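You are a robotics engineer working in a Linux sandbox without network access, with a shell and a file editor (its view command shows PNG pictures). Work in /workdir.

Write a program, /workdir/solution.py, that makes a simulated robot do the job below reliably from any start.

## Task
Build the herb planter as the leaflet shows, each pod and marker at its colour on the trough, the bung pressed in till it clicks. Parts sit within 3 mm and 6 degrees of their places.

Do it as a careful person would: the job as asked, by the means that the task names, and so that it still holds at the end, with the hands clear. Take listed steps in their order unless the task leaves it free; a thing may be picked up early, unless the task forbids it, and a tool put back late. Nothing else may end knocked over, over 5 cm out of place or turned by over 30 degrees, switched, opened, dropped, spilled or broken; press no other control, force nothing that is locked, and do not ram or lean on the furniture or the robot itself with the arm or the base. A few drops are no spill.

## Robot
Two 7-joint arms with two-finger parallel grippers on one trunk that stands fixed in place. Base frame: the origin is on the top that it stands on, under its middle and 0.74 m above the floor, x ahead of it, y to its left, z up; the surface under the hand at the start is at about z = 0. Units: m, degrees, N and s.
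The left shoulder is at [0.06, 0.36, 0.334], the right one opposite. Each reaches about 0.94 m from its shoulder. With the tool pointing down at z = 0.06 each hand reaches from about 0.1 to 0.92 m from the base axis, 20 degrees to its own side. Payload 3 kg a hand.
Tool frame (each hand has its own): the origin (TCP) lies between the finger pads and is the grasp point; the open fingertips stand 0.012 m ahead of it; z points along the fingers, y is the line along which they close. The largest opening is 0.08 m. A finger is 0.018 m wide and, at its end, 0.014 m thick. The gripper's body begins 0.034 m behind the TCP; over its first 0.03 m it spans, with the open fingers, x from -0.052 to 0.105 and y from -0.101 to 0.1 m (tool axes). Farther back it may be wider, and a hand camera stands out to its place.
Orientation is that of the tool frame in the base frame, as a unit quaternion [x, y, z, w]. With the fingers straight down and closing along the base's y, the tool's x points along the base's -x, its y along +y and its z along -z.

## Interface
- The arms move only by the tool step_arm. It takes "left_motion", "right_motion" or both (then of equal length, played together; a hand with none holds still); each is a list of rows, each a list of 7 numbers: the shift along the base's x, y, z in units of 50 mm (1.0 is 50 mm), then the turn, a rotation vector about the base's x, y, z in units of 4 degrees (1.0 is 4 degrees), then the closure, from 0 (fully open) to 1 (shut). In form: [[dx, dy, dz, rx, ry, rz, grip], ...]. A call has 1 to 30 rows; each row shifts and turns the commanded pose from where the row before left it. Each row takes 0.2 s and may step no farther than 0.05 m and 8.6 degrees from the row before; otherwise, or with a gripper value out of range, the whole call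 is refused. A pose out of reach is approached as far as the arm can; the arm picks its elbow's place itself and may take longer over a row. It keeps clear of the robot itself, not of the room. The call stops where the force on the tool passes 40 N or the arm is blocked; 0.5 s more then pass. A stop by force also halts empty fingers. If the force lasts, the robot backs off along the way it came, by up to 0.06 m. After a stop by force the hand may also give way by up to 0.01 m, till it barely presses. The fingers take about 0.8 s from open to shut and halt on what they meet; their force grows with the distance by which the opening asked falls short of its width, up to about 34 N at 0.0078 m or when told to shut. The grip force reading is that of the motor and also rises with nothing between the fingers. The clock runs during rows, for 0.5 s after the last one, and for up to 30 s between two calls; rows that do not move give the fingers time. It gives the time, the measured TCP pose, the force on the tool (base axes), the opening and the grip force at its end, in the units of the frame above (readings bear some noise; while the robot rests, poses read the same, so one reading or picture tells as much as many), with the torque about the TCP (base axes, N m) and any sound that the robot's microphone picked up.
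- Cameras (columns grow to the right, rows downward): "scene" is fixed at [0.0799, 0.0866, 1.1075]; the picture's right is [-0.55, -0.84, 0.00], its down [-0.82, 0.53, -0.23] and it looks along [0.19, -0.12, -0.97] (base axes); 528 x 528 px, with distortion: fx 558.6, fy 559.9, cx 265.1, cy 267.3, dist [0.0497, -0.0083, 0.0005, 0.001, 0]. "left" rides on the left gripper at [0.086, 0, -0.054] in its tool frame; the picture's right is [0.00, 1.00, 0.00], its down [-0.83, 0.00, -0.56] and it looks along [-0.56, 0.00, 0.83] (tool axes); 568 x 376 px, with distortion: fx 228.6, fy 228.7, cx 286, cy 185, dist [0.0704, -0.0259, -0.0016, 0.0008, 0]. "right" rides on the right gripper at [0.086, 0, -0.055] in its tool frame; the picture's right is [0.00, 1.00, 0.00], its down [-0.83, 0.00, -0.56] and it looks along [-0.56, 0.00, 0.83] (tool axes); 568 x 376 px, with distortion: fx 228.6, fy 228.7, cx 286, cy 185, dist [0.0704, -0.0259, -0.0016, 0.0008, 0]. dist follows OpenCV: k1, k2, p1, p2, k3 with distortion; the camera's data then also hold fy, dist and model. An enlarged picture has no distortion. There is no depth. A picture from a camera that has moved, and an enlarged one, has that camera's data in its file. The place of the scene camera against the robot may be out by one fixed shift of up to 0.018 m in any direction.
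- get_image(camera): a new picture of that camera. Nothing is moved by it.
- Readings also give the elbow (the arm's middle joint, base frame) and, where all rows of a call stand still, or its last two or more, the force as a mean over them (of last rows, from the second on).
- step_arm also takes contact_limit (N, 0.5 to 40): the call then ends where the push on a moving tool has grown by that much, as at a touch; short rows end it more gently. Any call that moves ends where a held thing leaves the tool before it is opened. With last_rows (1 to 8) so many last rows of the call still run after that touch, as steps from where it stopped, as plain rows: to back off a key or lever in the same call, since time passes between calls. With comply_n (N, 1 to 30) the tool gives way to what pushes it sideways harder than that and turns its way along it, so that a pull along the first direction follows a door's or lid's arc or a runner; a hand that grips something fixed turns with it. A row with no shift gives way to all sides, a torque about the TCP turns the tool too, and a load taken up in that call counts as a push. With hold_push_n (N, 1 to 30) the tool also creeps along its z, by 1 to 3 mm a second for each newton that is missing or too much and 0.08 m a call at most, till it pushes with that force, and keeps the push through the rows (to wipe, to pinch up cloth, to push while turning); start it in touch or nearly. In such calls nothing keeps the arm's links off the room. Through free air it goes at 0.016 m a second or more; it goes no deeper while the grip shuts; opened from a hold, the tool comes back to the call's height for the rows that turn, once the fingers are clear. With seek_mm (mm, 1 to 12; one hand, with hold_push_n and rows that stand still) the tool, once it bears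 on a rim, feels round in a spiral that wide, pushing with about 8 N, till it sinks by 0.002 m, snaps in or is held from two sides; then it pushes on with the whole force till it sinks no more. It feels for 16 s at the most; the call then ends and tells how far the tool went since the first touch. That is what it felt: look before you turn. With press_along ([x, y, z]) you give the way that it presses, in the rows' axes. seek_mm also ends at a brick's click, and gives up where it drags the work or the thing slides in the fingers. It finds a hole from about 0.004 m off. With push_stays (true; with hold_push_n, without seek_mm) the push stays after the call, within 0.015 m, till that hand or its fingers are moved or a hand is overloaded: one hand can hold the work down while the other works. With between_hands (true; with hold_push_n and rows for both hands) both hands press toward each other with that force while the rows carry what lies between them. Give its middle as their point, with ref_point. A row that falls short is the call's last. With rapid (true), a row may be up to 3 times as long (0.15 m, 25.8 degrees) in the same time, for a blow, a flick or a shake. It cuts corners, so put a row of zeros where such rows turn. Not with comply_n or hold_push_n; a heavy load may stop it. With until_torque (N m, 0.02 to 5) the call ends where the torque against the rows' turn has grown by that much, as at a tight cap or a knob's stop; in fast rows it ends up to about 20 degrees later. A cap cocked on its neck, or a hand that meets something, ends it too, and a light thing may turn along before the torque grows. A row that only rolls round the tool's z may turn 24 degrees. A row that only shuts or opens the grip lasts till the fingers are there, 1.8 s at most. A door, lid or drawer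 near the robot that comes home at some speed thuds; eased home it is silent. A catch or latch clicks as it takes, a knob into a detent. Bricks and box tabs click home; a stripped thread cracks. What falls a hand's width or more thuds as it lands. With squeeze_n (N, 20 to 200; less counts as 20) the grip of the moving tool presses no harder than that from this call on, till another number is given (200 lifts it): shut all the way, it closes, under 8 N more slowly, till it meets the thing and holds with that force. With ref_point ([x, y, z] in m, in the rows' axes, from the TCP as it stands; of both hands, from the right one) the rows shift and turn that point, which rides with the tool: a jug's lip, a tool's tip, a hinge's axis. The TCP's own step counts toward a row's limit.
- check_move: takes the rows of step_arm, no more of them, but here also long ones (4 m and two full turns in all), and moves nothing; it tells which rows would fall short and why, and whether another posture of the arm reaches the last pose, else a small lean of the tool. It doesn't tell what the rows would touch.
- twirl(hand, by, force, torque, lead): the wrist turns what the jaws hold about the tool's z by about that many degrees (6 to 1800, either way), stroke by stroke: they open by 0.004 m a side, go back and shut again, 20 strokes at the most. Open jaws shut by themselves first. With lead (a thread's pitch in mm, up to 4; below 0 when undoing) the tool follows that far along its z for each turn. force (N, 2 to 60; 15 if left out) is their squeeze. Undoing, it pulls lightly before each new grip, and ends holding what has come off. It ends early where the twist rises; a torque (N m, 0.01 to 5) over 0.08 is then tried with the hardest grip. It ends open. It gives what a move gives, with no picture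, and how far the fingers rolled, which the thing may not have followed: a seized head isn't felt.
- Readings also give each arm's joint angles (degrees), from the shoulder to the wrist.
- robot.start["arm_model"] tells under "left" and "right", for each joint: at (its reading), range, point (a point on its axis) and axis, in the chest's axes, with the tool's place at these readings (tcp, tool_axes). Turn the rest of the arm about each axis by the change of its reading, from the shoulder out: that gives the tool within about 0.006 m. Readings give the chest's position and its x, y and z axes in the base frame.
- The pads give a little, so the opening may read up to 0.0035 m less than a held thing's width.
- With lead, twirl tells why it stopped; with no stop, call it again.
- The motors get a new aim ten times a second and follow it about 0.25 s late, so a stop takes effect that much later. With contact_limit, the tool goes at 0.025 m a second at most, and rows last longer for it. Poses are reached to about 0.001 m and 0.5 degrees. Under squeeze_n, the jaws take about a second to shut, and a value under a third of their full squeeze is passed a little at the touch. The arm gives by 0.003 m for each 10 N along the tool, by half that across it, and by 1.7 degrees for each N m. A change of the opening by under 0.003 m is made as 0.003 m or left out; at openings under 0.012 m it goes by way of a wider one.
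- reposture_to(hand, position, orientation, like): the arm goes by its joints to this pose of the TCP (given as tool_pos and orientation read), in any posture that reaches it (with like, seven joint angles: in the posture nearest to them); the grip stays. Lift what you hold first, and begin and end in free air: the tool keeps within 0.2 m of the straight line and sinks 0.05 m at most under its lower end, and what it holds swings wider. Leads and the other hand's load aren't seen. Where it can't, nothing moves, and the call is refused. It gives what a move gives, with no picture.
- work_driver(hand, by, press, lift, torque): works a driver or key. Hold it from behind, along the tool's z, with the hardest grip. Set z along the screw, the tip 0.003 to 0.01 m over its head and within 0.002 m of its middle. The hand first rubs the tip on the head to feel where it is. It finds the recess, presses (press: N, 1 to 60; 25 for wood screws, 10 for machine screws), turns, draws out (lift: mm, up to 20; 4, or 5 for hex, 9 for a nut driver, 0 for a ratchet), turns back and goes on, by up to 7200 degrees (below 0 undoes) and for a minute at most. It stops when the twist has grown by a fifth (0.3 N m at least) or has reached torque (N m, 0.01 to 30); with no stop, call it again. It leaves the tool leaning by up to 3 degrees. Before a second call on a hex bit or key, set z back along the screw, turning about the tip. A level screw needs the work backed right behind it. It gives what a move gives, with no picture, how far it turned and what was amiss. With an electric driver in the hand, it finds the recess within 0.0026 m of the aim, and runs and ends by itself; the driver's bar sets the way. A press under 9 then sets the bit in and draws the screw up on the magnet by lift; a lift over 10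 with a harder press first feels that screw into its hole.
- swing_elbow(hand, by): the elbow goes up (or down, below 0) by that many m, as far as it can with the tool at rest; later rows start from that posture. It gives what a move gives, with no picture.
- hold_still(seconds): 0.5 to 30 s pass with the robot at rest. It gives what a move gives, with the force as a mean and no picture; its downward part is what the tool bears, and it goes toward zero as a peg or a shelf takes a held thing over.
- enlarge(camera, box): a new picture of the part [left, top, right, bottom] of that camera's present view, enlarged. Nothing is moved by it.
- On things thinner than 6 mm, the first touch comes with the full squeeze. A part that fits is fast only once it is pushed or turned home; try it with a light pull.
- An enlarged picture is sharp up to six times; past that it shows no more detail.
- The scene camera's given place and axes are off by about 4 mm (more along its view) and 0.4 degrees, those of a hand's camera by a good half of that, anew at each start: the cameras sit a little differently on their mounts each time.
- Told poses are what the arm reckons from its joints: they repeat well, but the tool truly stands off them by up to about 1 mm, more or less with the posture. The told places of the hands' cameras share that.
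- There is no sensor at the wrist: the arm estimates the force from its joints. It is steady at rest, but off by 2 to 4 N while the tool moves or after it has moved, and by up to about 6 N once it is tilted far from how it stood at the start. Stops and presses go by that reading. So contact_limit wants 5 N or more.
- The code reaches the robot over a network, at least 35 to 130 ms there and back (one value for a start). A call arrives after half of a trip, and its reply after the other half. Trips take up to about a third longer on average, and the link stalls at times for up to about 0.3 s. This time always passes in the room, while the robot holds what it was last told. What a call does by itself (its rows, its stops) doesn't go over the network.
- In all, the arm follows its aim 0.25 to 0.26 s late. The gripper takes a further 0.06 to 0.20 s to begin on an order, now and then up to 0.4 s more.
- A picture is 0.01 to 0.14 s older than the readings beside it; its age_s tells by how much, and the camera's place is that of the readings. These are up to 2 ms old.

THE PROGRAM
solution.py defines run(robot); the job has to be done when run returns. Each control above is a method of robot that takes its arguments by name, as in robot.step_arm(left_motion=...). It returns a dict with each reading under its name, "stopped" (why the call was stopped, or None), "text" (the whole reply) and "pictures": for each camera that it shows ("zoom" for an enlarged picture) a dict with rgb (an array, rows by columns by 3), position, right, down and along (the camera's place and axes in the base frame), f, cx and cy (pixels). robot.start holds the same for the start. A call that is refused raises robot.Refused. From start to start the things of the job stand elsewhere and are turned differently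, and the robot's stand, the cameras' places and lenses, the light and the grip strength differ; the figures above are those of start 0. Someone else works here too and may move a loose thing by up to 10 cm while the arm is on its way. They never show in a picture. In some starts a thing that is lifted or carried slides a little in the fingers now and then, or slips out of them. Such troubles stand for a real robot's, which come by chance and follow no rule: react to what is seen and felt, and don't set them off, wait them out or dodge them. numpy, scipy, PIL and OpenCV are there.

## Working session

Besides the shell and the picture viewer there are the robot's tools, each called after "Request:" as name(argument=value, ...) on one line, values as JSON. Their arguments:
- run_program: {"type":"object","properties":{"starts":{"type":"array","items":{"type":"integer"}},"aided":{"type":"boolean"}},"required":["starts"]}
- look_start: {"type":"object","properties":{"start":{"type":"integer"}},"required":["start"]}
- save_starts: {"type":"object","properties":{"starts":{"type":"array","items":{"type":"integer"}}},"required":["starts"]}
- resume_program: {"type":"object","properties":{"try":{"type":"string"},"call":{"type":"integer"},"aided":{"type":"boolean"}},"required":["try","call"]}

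Start 0 reads:
t: 0.0
left_tool_pos: [0.5618, 0.3309, 0.2854]
left_orientation: [0.0, 1.0, 0.0, -0.001]
left_contact_force: [0.0, 0.0, 0.0]
left_moment: [0.0, 0.0, 0.0]
left_opening: 0.0799
left_gripper_force: 0.0
left_joint angles: [1.0, -4.5, 2.3, 131.1, 0.2, 53.4, 3.1]
left_elbow: [0.1183, 0.356, 0.655]
right_tool_pos: [0.5327, -0.0624, 0.3667]
right_orientation: [0.001, 1.0, 0.001, 0.0]
right_contact_force: [0.0, 0.0, 0.0]
right_moment: [0.0, 0.0, 0.0]
right_opening: 0.0799
right_gripper_force: 0.0
right_joint angles: [27.7, 0.5, 4.5, 112.8, 0.1, 66.7, 32.2]
right_elbow: [0.1319, -0.3149, 0.6489]
chest position: [-0.0001, -0.0001, 0.334]
chest axes: [[1.0, 0.0, 0.0], [0.0, 1.0, 0.0], [0.0, 0.0, 1.0]]
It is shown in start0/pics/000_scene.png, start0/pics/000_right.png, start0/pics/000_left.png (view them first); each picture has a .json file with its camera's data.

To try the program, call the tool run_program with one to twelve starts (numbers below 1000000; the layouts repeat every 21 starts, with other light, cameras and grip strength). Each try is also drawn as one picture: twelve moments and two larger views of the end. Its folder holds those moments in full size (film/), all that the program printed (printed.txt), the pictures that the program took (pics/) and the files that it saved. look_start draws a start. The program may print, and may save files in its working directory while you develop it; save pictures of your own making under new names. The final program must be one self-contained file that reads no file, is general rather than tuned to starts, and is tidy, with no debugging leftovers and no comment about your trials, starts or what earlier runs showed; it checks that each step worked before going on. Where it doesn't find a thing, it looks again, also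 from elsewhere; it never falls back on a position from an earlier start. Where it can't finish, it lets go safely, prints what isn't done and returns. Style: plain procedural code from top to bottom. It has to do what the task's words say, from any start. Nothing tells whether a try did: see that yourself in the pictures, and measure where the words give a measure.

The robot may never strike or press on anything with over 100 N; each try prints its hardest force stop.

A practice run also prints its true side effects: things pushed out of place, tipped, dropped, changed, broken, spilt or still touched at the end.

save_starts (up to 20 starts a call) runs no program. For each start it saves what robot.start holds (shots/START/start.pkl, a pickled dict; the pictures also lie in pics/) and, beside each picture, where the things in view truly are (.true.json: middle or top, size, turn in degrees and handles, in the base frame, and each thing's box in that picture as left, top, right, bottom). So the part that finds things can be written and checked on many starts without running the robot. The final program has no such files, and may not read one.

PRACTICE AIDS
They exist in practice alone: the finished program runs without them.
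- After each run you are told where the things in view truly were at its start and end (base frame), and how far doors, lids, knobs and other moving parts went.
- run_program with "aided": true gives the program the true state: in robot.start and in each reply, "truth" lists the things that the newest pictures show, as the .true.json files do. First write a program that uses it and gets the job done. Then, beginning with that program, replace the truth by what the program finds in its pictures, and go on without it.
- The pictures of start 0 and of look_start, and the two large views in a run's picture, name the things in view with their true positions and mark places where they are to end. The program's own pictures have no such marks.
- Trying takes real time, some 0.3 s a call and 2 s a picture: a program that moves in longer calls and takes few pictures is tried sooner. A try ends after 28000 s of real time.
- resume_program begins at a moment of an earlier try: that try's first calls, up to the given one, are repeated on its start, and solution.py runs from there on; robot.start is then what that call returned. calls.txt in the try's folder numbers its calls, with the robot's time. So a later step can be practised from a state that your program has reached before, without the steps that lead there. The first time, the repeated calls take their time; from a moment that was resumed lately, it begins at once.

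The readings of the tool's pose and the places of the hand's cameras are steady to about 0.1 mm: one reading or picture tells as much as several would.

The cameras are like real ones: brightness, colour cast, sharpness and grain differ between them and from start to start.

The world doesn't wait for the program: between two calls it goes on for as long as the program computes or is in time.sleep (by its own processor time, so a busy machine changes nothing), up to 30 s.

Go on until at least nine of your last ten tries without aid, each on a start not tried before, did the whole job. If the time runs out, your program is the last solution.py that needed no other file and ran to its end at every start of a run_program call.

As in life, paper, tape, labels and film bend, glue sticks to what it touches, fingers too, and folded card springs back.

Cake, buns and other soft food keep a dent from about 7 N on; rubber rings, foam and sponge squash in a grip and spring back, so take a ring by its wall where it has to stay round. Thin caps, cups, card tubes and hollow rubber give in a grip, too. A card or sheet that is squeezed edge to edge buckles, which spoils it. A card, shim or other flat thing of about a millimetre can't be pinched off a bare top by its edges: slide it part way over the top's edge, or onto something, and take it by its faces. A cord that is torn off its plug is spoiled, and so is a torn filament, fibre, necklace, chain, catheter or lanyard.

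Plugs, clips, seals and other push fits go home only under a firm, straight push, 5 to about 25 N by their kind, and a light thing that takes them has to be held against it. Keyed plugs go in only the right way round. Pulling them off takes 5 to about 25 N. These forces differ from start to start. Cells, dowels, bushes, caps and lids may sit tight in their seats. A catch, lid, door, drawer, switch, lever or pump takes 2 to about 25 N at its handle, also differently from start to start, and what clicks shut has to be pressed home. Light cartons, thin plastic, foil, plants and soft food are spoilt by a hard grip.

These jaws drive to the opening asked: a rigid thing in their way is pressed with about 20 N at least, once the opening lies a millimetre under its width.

```bash
cd /workdir; ls -laR . | head -50; for f in start0/pics/*.json; do echo $f; cat $f; echo; done; nproc; free -g; python3 -c "import cv2, scipy, numpy; print(cv2.__version__, scipy.__version__, numpy.__version__)"; pip list 2>/dev/null
```

```text
.:
total 16
drwxr-xr-x  4 agent agent 4096 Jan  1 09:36 .
drwxr-xr-x 22 root  root  4096 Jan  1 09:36 ..
drwxr-xr-x  2 agent agent 4096 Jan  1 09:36 pics
drwxr-xr-x  3 agent agent 4096 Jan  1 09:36 start0

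./pics:
total 8
drwxr-xr-x 2 agent agent 4096 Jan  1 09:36 .
drwxr-xr-x 4 agent agent 4096 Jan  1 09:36 ..

./start0:
total 12
drwxr-xr-x 3 agent agent 4096 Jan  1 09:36 .
drwxr-xr-x 4 agent agent 4096 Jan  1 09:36 ..
drwxr-xr-x 2 agent agent 4096 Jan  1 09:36 pics

./start0/pics:
total 956
drwxr-xr-x 2 agent agent   4096 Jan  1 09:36 .
drwxr-xr-x 3 agent agent   4096 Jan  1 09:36 ..
-rw-r--r-- 1 agent agent    273 Jan  1  1970 000_left.json
-rw-r--r-- 1 agent agent 299481 Jan  1  1970 000_left.png
-rw-r--r-- 1 agent agent    275 Jan  1  1970 000_right.json
-rw-r--r-- 1 agent agent 257174 Jan  1  1970 000_right.png
-rw-r--r-- 1 agent agent    276 Jan  1  1970 000_scene.json
-rw-r--r-- 1 agent agent 396272 Jan  1  1970 000_scene.png
start0/pics/000_left.json
{"position": [0.4771, 0.3315, 0.3399], "right": [0.001, 1.0, 0.0012], "down": [0.8282, -0.0015, 0.5605], "along": [0.5605, 0.0004, -0.8282], "f": 228.6, "cx": 286.0, "cy": 185.0, "fy": 228.7, "dist": [0.0704, -0.0259, -0.0016, 0.0008, 0], "model": "radial", "age_s": 0.024}
start0/pics/000_right.json
{"position": [0.4465, -0.0615, 0.4205], "right": [0.0018, 1.0, 0.0019], "down": [0.8282, -0.0025, 0.5604], "along": [0.5604, 0.0006, -0.8282], "f": 228.6, "cx": 286.0, "cy": 185.0, "fy": 228.7, "dist": [0.0704, -0.0259, -0.0016, 0.0008, 0], "model": "radial", "age_s": 0.034}
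start0/pics/000_scene.json
{"position": [0.0799, 0.0866, 1.1075], "right": [-0.5477, -0.8367, 0.0], "down": [-0.8152, 0.5337, -0.2251], "along": [0.1884, -0.1233, -0.9743], "f": 558.6, "cx": 265.1, "cy": 267.3, "fy": 559.9, "dist": [0.0497, -0.0083, 0.0005, 0.001, 0], "model": "radial", "age_s": 0.021}
2
               total        used        free      shared  buff/cache   available
Mem:               3           0           3           0           0           3
Swap:              0           0           0
4.12.0 1.16.1 2.3.5
```

View /workdir/start0/pics/000_scene.png

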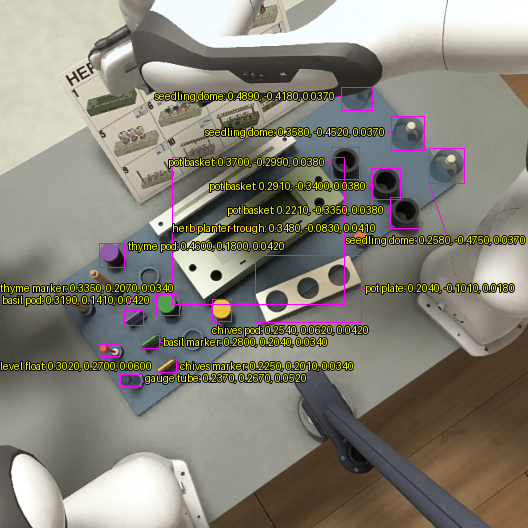

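View /workdir/start0/pics/000_right.png

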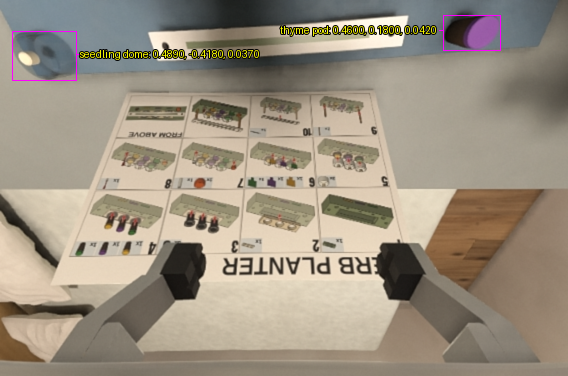

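View /workdir/start0/pics/000_left.png

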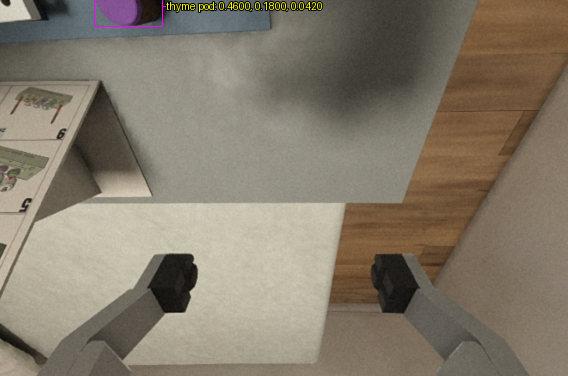

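Request:
save_starts(starts=[0,1,2,3,4,5,6,7,8,9,10,11,12,13,14,15,16,17,18,19])

```text
shots/0: start.pkl, pics/000_scene.true.json, pics/000_right.true.json, pics/000_left.true.json
shots/1: start.pkl, pics/000_scene.true.json, pics/000_right.true.json, pics/000_left.true.json
shots/2: start.pkl, pics/000_scene.true.json, pics/000_right.true.json, pics/000_left.true.json
shots/3: start.pkl, pics/000_scene.true.json, pics/000_right.true.json, pics/000_left.true.json
shots/4: start.pkl, pics/000_scene.true.json, pics/000_right.true.json, pics/000_left.true.json
shots/5: start.pkl, pics/000_scene.true.json, pics/000_right.true.json, pics/000_left.true.json
shots/6: start.pkl, pics/000_scene.true.json, pics/000_right.true.json, pics/000_left.true.json
shots/7: start.pkl, pics/000_scene.true.json, pics/000_right.true.json, pics/000_left.true.json
shots/8: start.pkl, pics/000_scene.true.json, pics/000_right.true.json, pics/000_left.true.json
shots/9: start.pkl, pics/000_scene.true.json, pics/000_right.true.json, pics/000_left.true.json
shots/10: start.pkl, pics/000_scene.true.json, pics/000_right.true.json, pics/000_left.true.json
shots/11: start.pkl, pics/000_scene.true.json, pics/000_right.true.json, pics/000_left.true.json
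shots/12: start.pkl, pics/000_scene.true.json, pics/000_right.true.json, pics/000_left.true.json
shots/13: start.pkl, pics/000_scene.true.json, pics/000_right.true.json, pics/000_left.true.json
shots/14: start.pkl, pics/000_scene.true.json, pics/000_right.true.json, pics/000_left.true.json
shots/15: start.pkl, pics/000_scene.true.json, pics/000_right.true.json, pics/000_left.true.json
shots/16: start.pkl, pics/000_scene.true.json, pics/000_right.true.json, pics/000_left.true.json
shots/17: start.pkl, pics/000_scene.true.json, pics/000_right.true.json, pics/000_left.true.json
shots/18: start.pkl, pics/000_scene.true.json, pics/000_right.true.json, pics/000_left.true.json
shots/19: start.pkl, pics/000_scene.true.json, pics/000_right.true.json, pics/000_left.true.json
```

Request:
look_start(start=1)

```text
t: 0.0
left_tool_pos: [0.5558, 0.2507, 0.3403]
left_orientation: [0.001, 1.0, 0.0, 0.0]
left_contact_force: [0.0, 0.0, 0.0]
left_moment: [0.0, 0.0, 0.0]
left_opening: 0.08
left_gripper_force: 0.0
left_joint angles: [6.2, -7.2, 6.0, 125.6, 0.9, 61.5, 11.7]
left_elbow: [0.101, 0.3468, 0.6579]
right_tool_pos: [0.4968, -0.1751, 0.2761]
right_orientation: [0.001, 1.0, 0.0, 0.0]
right_contact_force: [0.0, 0.0, 0.0]
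right_moment: [0.0, 0.0, 0.0]
right_opening: 0.08
right_gripper_force: 0.1
right_joint angles: [-24.5, -12.3, 46.6, 136.9, 11.3, 52.2, 14.5]
right_elbow: [0.0741, -0.3, 0.6551]
chest position: [0.0, -0.0002, 0.3339]
chest axes: [[1.0, -0.0004, 0.0], [0.0004, 1.0, 0.0], [0.0, 0.0, 1.0]]
pictures: runs/002_start1/pics/000_scene.png, runs/002_start1/pics/000_right.png, runs/002_start1/pics/000_left.png
```

```bash
cd /workdir; ls -R shots/0; cat shots/0/pics/000_scene.true.json; echo; cat shots/0/pics/000_right.true.json; python3 -c "
import pickle
d=pickle.load(open('shots/0/start.pkl','rb'))
for k,v in d.items():
    if k=='pictures':
        for c,p in v.items(): print(c,{a:(b if a!='rgb' else b.shape) for a,b in p.items()})
    else: print(repr(k),v)
"
```

```text
shots/0:
pics
start.pkl

shots/0/pics:
000_left.json
000_left.png
000_left.true.json
000_right.json
000_right.png
000_right.true.json
000_scene.json
000_scene.png
000_scene.true.json
{"time_s": 0.0, "things": [{"name": "herb planter trough", "centre": [0.348, -0.083, 0.041], "size": [0.33, 0.105, 0.062], "yaw": -87.0, "tilt": 0, "foot_top_z": [0.01, 0.072], "box": [172, 157, 344, 304]}, {"name": "pot plate", "centre": [0.204, -0.101, 0.018], "size": [0.2, 0.058, 0.015], "yaw": 79.0, "tilt": 0, "foot_top_z": [0.01, 0.025], "box": [255, 255, 361, 322]}, {"name": "pot basket", "centre": [0.291, -0.34, 0.038], "size": [0.052, 0.052, 0.055], "yaw": -77.0, "tilt": 0, "foot_top_z": [0.01, 0.065], "box": [372, 168, 400, 199]}, {"name": "seedling dome", "centre": [0.258, -0.475, 0.037], "size": [0.059, 0.059, 0.053], "yaw": 178.0, "tilt": 0, "foot_top_z": [0.01, 0.063], "box": [429, 148, 464, 183]}, {"name": "basil pod", "centre": [0.319, 0.141, 0.042], "size": [0.035, 0.035, 0.063], "yaw": -87.0, "tilt": 0, "foot_top_z":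 [0.01, 0.073], "box": [156, 294, 179, 315]}, {"name": "basil marker", "centre": [0.28, 0.204, 0.034], "size": [0.034, 0.004, 0.046], "yaw": -87.0, "tilt": 0, "foot_top_z": [0.011, 0.057], "box": [141, 335, 159, 348]}, {"name": "pot basket", "centre": [0.221, -0.335, 0.038], "size": [0.052, 0.052, 0.055], "yaw": 93.0, "tilt": 0, "foot_top_z": [0.01, 0.065], "box": [390, 197, 419, 228]}, {"name": "seedling dome", "centre": [0.358, -0.452, 0.037], "size": [0.059, 0.059, 0.053], "yaw": -9.0, "tilt": 0, "foot_top_z": [0.01, 0.063], "box": [391, 116, 424, 150]}, {"name": "thyme pod", "centre": [0.46, 0.18, 0.042], "size": [0.035, 0.035, 0.063], "yaw": -155.0, "tilt": 0, "foot_top_z": [0.01, 0.073], "box": [99, 243, 124, 267]}, {"name": "thyme marker", "centre": [0.335, 0.207, 0.034], "size": [0.034, 0.004, 0.046], "yaw": -87.0, "tilt": 0, "foot_top_z": [0.011, 0.057], "box": [124, 310, 143, 325]}, {"name": "pot basket", "centre": [0.37, -0.299, 0.038], "size": [0.052, 0.052, 0.055], "yaw": 141.0, "tilt": 0, "foot_top_z": [0.01, 0.065], "box": [331, 147, 359, 179]}, {"name": "seedling dome", "centre": [0.489, -0.418, 0.037], "size": [0.059, 0.059, 0.053], "yaw": -102.0, "tilt": 0, "foot_top_z": [0.01, 0.063], "box": [341, 87, 372, 110]}, {"name": "chives pod", "centre": [0.254, 0.062, 0.042], "size": [0.035, 0.035, 0.063], "yaw": -102.0, "tilt": 0, "foot_top_z": [0.01, 0.073], "box": [212, 299, 231, 321]}, {"name": "chives marker", "centre": [0.225, 0.201, 0.034], "size": [0.034, 0.004, 0.046], "yaw": -87.0, "tilt": 0, "foot_top_z": [0.011, 0.057], "box": [157, 359, 176, 372]}, {"name": "gauge tube", "centre": [0.237, 0.267, 0.052], "size": [0.02, 0.02, 0.084], "yaw": -87.0, "tilt": 0, "foot_top_z": [0.01, 0.094], "box": [120, 374, 141, 386]}, {"name": "level float", "centre":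 [0.302, 0.27, 0.06], "size": [0.013, 0.013, 0.1], "yaw": -87.0, "tilt": 0, "foot_top_z": [0.01, 0.11], "box": [99, 344, 119, 356]}]}
{"time_s": 0.0, "things": [{"name": "herb planter trough", "centre": [0.348, -0.083, 0.041], "size": [0.33, 0.105, 0.062], "yaw": -87.0, "tilt": 0, "foot_top_z": [0.01, 0.072]}, {"name": "pot plate", "centre": [0.204, -0.101, 0.018], "size": [0.2, 0.058, 0.015], "yaw": 79.0, "tilt": 0, "foot_top_z": [0.01, 0.025]}, {"name": "pot basket", "centre": [0.291, -0.34, 0.038], "size": [0.052, 0.052, 0.055], "yaw": -77.0, "tilt": 0, "foot_top_z": [0.01, 0.065]}, {"name": "seedling dome", "centre": [0.258, -0.475, 0.037], "size": [0.059, 0.059, 0.053], "yaw": 178.0, "tilt": 0, "foot_top_z": [0.01, 0.063]}, {"name": "basil pod", "centre": [0.319, 0.141, 0.042], "size": [0.035, 0.035, 0.063], "yaw": -87.0, "tilt": 0, "foot_top_z": [0.01, 0.073]}, {"name": "basil marker", "centre": [0.28, 0.204, 0.034], "size": [0.034, 0.004, 0.046], "yaw": -87.0, "tilt": 0, "foot_top_z": [0.011, 0.057]}, {"name": "pot basket", "centre": [0.221, -0.335, 0.038], "size": [0.052, 0.052, 0.055], "yaw": 93.0, "tilt": 0, "foot_top_z": [0.01, 0.065]}, {"name": "seedling dome", "centre": [0.358, -0.452, 0.037], "size": [0.059, 0.059, 0.053], "yaw": -9.0, "tilt": 0, "foot_top_z": [0.01, 0.063]}, {"name": "thyme pod", "centre": [0.46, 0.18, 0.042], "size": [0.035, 0.035, 0.063], "yaw": -155.0, "tilt": 0, "foot_top_z": [0.01, 0.073], "box": [443, 15, 500, 50]}, {"name": "thyme marker", "centre": [0.335, 0.207, 0.034], "size": [0.034, 0.004, 0.046], "yaw": -87.0, "tilt": 0, "foot_top_z": [0.011, 0.057]}, {"name": "pot basket", "centre": [0.37, -0.299, 0.038], "size": [0.052, 0.052, 0.055], "yaw": 141.0, "tilt": 0, "foot_top_z": [0.01, 0.065]}, {"name": "seedling dome", "centre":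 [0.489, -0.418, 0.037], "size": [0.059, 0.059, 0.053], "yaw": -102.0, "tilt": 0, "foot_top_z": [0.01, 0.063], "box": [12, 31, 76, 80]}, {"name": "chives pod", "centre": [0.254, 0.062, 0.042], "size": [0.035, 0.035, 0.063], "yaw": -102.0, "tilt": 0, "foot_top_z": [0.01, 0.073]}, {"name": "chives marker", "centre": [0.225, 0.201, 0.034], "size": [0.034, 0.004, 0.046], "yaw": -87.0, "tilt": 0, "foot_top_z": [0.011, 0.057]}, {"name": "gauge tube", "centre": [0.237, 0.267, 0.052], "size": [0.02, 0.02, 0.084], "yaw": -87.0, "tilt": 0, "foot_top_z": [0.01, 0.094]}, {"name": "level float", "centre": [0.302, 0.27, 0.06], "size": [0.013, 0.013, 0.1], "yaw": -87.0, "tilt": 0, "foot_top_z": [0.01, 0.11]}]}'stopped' None
'text' t: 0.0
left_tool_pos: [0.5618, 0.3309, 0.2854]
left_orientation: [0.0, 1.0, 0.0, -0.001]
left_contact_force: [0.0, 0.0, 0.0]
left_moment: [0.0, 0.0, 0.0]
left_opening: 0.0799
left_gripper_force: 0.0
left_joint angles: [1.0, -4.5, 2.3, 131.1, 0.2, 53.4, 3.1]
left_elbow: [0.1183, 0.356, 0.655]
right_tool_pos: [0.5327, -0.0624, 0.3667]
right_orientation: [0.001, 1.0, 0.001, 0.0]
right_contact_force: [0.0, 0.0, 0.0]
right_moment: [0.0, 0.0, 0.0]
right_opening: 0.0799
right_gripper_force: 0.0
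right_joint angles: [27.7, 0.5, 4.5, 112.8, 0.1, 66.7, 32.2]
right_elbow: [0.1319, -0.3149, 0.6489]
chest position: [-0.0001, -0.0001, 0.334]
chest axes: [[1.0, 0.0, 0.0], [0.0, 1.0, 0.0], [0.0, 0.0, 1.0]]
't' 0.0
'left_tool_pos' [0.5618, 0.3309, 0.2854]
'left_orientation' [0.0, 1.0, 0.0, -0.001]
'left_contact_force' [0.0, 0.0, 0.0]
'left_moment' [0.0, 0.0, 0.0]
'left_opening' 0.0799
'left_gripper_force' 0.0
'left_joint angles' [1.0, -4.5, 2.3, 131.1, 0.2, 53.4, 3.1]
'left_elbow' [0.1183, 0.356, 0.655]
'right_tool_pos' [0.5327, -0.0624, 0.3667]
'right_orientation' [0.001, 1.0, 0.001, 0.0]
'right_contact_force' [0.0, 0.0, 0.0]
'right_moment' [0.0, 0.0, 0.0]
'right_opening' 0.0799
'right_gripper_force' 0.0
'right_joint angles' [27.7, 0.5, 4.5, 112.8, 0.1, 66.7, 32.2]
'right_elbow' [0.1319, -0.3149, 0.6489]
'chest position' [-0.0001, -0.0001, 0.334]
'chest axes' [[1.0, 0.0, 0.0], [0.0, 1.0, 0.0], [0.0, 0.0, 1.0]]
scene {'position': array([0.0799, 0.0866, 1.1075]), 'right': array([-0.5477, -0.8367,  0.    ]), 'down': array([-0.8152,  0.5337, -0.2251]), 'along': array([ 0.1884, -0.1233, -0.9743]), 'f': 558.6, 'cx': 265.1, 'cy': 267.3, 'fy': 559.9, 'dist': array([ 0.0497, -0.0083,  0.0005,  0.001 ,  0.    ]), 'model': 'radial', 'age_s': 0.021, 'rgb': (528, 528, 3)}
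right {'position': array([ 0.4465, -0.0615,  0.4205]), 'right': array([0.0018, 1.    , 0.0019]), 'down': array([ 0.8282, -0.0025,  0.5604]), 'along': array([ 5.604e-01,  6.000e-04, -8.282e-01]), 'f': 228.6, 'cx': 286.0, 'cy': 185.0, 'fy': 228.7, 'dist': array([ 0.0704, -0.0259, -0.0016,  0.0008,  0.    ]), 'model': 'radial', 'age_s': 0.034, 'rgb': (376, 568, 3)}
left {'position': array([0.4771, 0.3315, 0.3399]), 'right': array([0.001 , 1.    , 0.0012]), 'down': array([ 0.8282, -0.0015,  0.5605]), 'along': array([ 5.605e-01,  4.000e-04, -8.282e-01]), 'f': 228.6, 'cx': 286.0, 'cy': 185.0, 'fy': 228.7, 'dist': array([ 0.0704, -0.0259, -0.0016,  0.0008,  0.    ]), 'model': 'radial', 'age_s': 0.024, 'rgb': (376, 568, 3)}
'arm_model' {'left': {'at': [1.02, -4.46, 2.27, 131.1, 0.19, 53.42, 3.12], 'range': [[-164.0, 164.0], [-99.0, 99.0], [-164.0, 164.0], [6.0, 174.0], [-164.0, 164.0], [-33.0, 179.0], [-209.0, 119.0]], 'point': [[0.06, 0.36, 0.0], [0.06, 0.36, 0.0], [0.0354, 0.3604, 0.3151], [0.1175, 0.3557, 0.3215], [0.4743, 0.3358, 0.1585], [0.4743, 0.3358, 0.1585], [0.5621, 0.3309, 0.0514]], 'axis': [[0.0, 0.0, -1.0], [0.0178, 0.9998, 0.0], [0.0778, -0.0014, -0.997], [0.0572, 0.9984, 0.0031], [-0.8012, 0.0441, 0.5968], [0.0552, 0.9985, 0.0004], [0.0009, -0.0004, 1.0]], 'slides': [False, False, False, False, False, False, False], 'tcp': [0.562, 0.331, -0.0486], 'tool_axes': [[-1.0, 0.0008, 0.0009], [0.0008, 1.0, 0.0004], [-0.0009, 0.0004, -1.0]]}, 'right': {'at': [27.66, 0.49, 4.52, 112.76, 0.06, 66.74, 32.24], 'range': [[-164.0, 164.0], [-99.0, 99.0], [-164.0, 164.0], [6.0, 174.0], [-164.0, 164.0], [-33.0, 179.0], [-209.0, 119.0]], 'point': [[0.06, -0.36, 0.0], [0.06, -0.36, 0.0], [0.0624, -0.3587, 0.316], [0.1322, -0.3148, 0.3153], [0.4584, -0.1095, 0.2396], [0.4584, -0.1095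, 0.2396], [0.5328, -0.0625, 0.1326]], 'axis': [[0.0, 0.0, 1.0], [-0.4642, 0.8857, 0.0], [0.0076, 0.004, 1.0], [-0.5326, 0.8463, 0.0007], [0.7775, 0.4896, -0.3947], [-0.5323, 0.8465, 0.0016], [-0.0007, 0.0014, -1.0]], 'slides': [False, False, False, False, False, False, False], 'tcp': [0.5327, -0.0623, 0.0326], 'tool_axes': [[-1.0, 0.0014, 0.0007], [0.0014, 1.0, 0.0014], [-0.0007, 0.0014, -1.0]]}}
```

View /workdir/runs/002_start1/pics/000_scene.png

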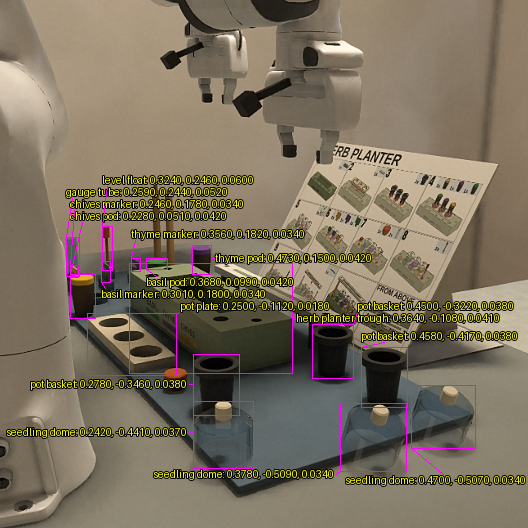

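```bash
cd /workdir; mkdir -p dev; cat > dev/mont.py <<'E'
import pickle, numpy as np, cv2
for k,rng in enumerate([range(0,9),range(9,18),range(18,20)]):
    ims=[]
    for s in rng:
        d=pickle.load(open(f'shots/{s}/start.pkl','rb'))
        p=d['pictures']['scene']; im=p['rgb'][:,:,::-1].copy()
        print(s,im.shape,np.round(p['position'],2),np.round(p['along'],2),p['f'],d['pictures']['left']['rgb'].shape,d['pictures']['left']['f'],d['pictures']['right']['f'],d['left_tool_pos'],d['right_tool_pos'],d['chest position'])
        im=cv2.resize(im,(528,528)); cv2.putText(im,str(s),(5,25),0,1,(0,255,255),2); ims.append(im)
    while len(ims)%3: ims.append(np.zeros_like(ims[0]))
    cv2.imwrite(f'dev/mont{k}.png',np.vstack([np.hstack(ims[i:i+3]) for i in range(0,len(ims),3)]))
E
python3 dev/mont.py
```

```text
0 (528, 528, 3) [0.08 0.09 1.11] [ 0.19 -0.12 -0.97] 558.6 (376, 568, 3) 228.6 228.6 [0.5618, 0.3309, 0.2854] [0.5327, -0.0624, 0.3667] [-0.0001, -0.0001, 0.334]
1 (528, 528, 3) [-0.03 -1.02  0.39] [ 0.46  0.85 -0.25] 705.5 (376, 568, 3) 228.6 228.6 [0.5558, 0.2507, 0.3403] [0.4968, -0.1751, 0.2761] [0.0, -0.0002, 0.3339]
2 (528, 528, 3) [-0.04  0.02  1.14] [ 0.26 -0.08 -0.96] 594.3 (376, 568, 3) 228.6 228.6 [0.555, 0.3219, 0.3634] [0.539, -0.1721, 0.2777] [-0.0, -0.0, 0.334]
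3 (528, 528, 3) [0.09 0.14 1.11] [ 0.16 -0.08 -0.98] 539.9 (376, 568, 3) 228.6 228.6 [0.4842, 0.4646, 0.2774] [0.57, -0.0077, 0.3308] [-0.0001, -0.0001, 0.3341]
4 (528, 528, 3) [0.05 0.18 1.07] [ 0.3  -0.27 -0.91] 440.7 (376, 568, 3) 228.6 228.6 [0.4915, 0.403, 0.3423] [0.6944, -0.3597, 0.342] [-0.0, 0.0, 0.334]
5 (528, 528, 3) [0.1  0.13 1.07] [ 0.19 -0.2  -0.96] 575.2 (376, 568, 3) 228.6 228.6 [0.4858, 0.321, 0.2845] [0.5927, -0.2047, 0.3058] [-0.0, 0.0001, 0.334]
6 (528, 528, 3) [ 0.02 -0.09  1.04] [ 0.21 -0.02 -0.98] 536.1 (376, 568, 3) 228.6 228.6 [0.5353, 0.1778, 0.3518] [0.6944, -0.3596, 0.2407] [0.0001, 0.0001, 0.3338]
7 (528, 528, 3) [0.12 0.09 1.05] [ 0.19 -0.19 -0.96] 571.1 (376, 568, 3) 228.6 228.6 [0.4914, 0.2481, 0.3145] [0.5478, -0.1831, 0.3596] [-0.0001, 0.0, 0.3342]
8 (528, 528, 3) [ 0.1  -0.01  1.07] [ 0.12 -0.01 -0.99] 472.4 (376, 568, 3) 228.6 228.6 [0.4564, 0.3251, 0.3131] [0.5451, -0.1059, 0.3632] [-0.0, -0.0001, 0.334]
9 (528, 528, 3) [ 0.1  -0.94  0.64] [ 0.26  0.78 -0.57] 434.7 (376, 568, 3) 228.6 228.6 [0.5556, 0.199, 0.2906] [0.6945, -0.36, 0.2901] [-0.0001, 0.0001, 0.3339]
10 (528, 528, 3) [-0.   -0.84  0.75] [ 0.38  0.66 -0.65] 542.2 (376, 568, 3) 228.6 228.6 [0.54, 0.2455, 0.3169] [0.5516, -0.1311, 0.3038] [0.0, 0.0, 0.334]
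11 (528, 528, 3) [ 0.08 -0.82  0.75] [ 0.29  0.64 -0.72] 408.4 (376, 568, 3) 228.6 228.6 [0.5844, 0.3068, 0.357] [0.6942, -0.3604, 0.357] [0.0, 0.0, 0.334]
12 (528, 528, 3) [0.02 0.1  1.06] [ 0.23 -0.16 -0.96] 482.9 (376, 568, 3) 228.6 228.6 [0.4941, 0.2786, 0.3417] [0.6531, -0.2319, 0.3047] [-0.0, -0.0, 0.3341]
13 (528, 528, 3) [0.06 0.17 1.07] [ 0.26 -0.25 -0.93] 615.1 (376, 568, 3) 228.6 228.6 [0.4933, 0.2875, 0.3743] [0.4944, -0.2042, 0.3773] [-0.0, -0.0002, 0.334]
14 (528, 528, 3) [0.09 0.12 1.08] [ 0.18 -0.17 -0.97] 546.3 (376, 568, 3) 228.6 228.6 [0.6068, 0.2655, 0.2782] [0.6696, -0.1355, 0.3859] [0.0, 0.0002, 0.3339]
15 (528, 528, 3) [ 0.1  -0.34  1.16] [ 0.24  0.26 -0.94] 488.5 (376, 568, 3) 228.6 228.6 [0.5359, 0.2706, 0.3653] [0.5074, -0.2259, 0.3199] [-0.0, -0.0001, 0.334]
16 (528, 528, 3) [ 0.04 -0.01  1.06] [ 0.25 -0.05 -0.97] 490.9 (376, 568, 3) 228.6 228.6 [0.5126, 0.2036, 0.373] [0.606, -0.2386, 0.3404] [-0.0001, 0.0001, 0.334]
17 (528, 528, 3) [ 0.12 -0.07  1.06] [ 0.16 -0.01 -0.99] 505.4 (376, 568, 3) 228.6 228.6 [0.4812, 0.2358, 0.3318] [0.5967, -0.2194, 0.3231] [-0.0, -0.0001, 0.3339]
18 (528, 528, 3) [-0.06  0.11  1.09] [ 0.35 -0.16 -0.92] 487.6 (376, 568, 3) 228.6 228.6 [0.5382, 0.4449, 0.333] [0.678, -0.1391, 0.3283] [0.0001, 0.0, 0.3338]
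19 (528, 528, 3) [ 0.11 -0.03  1.09] [ 0.18 -0.02 -0.98] 540.2 (376, 568, 3) 228.6 228.6 [0.5129, 0.2805, 0.2842] [0.6552, -0.1915, 0.3446] [0.0001, 0.0002, 0.334]
```

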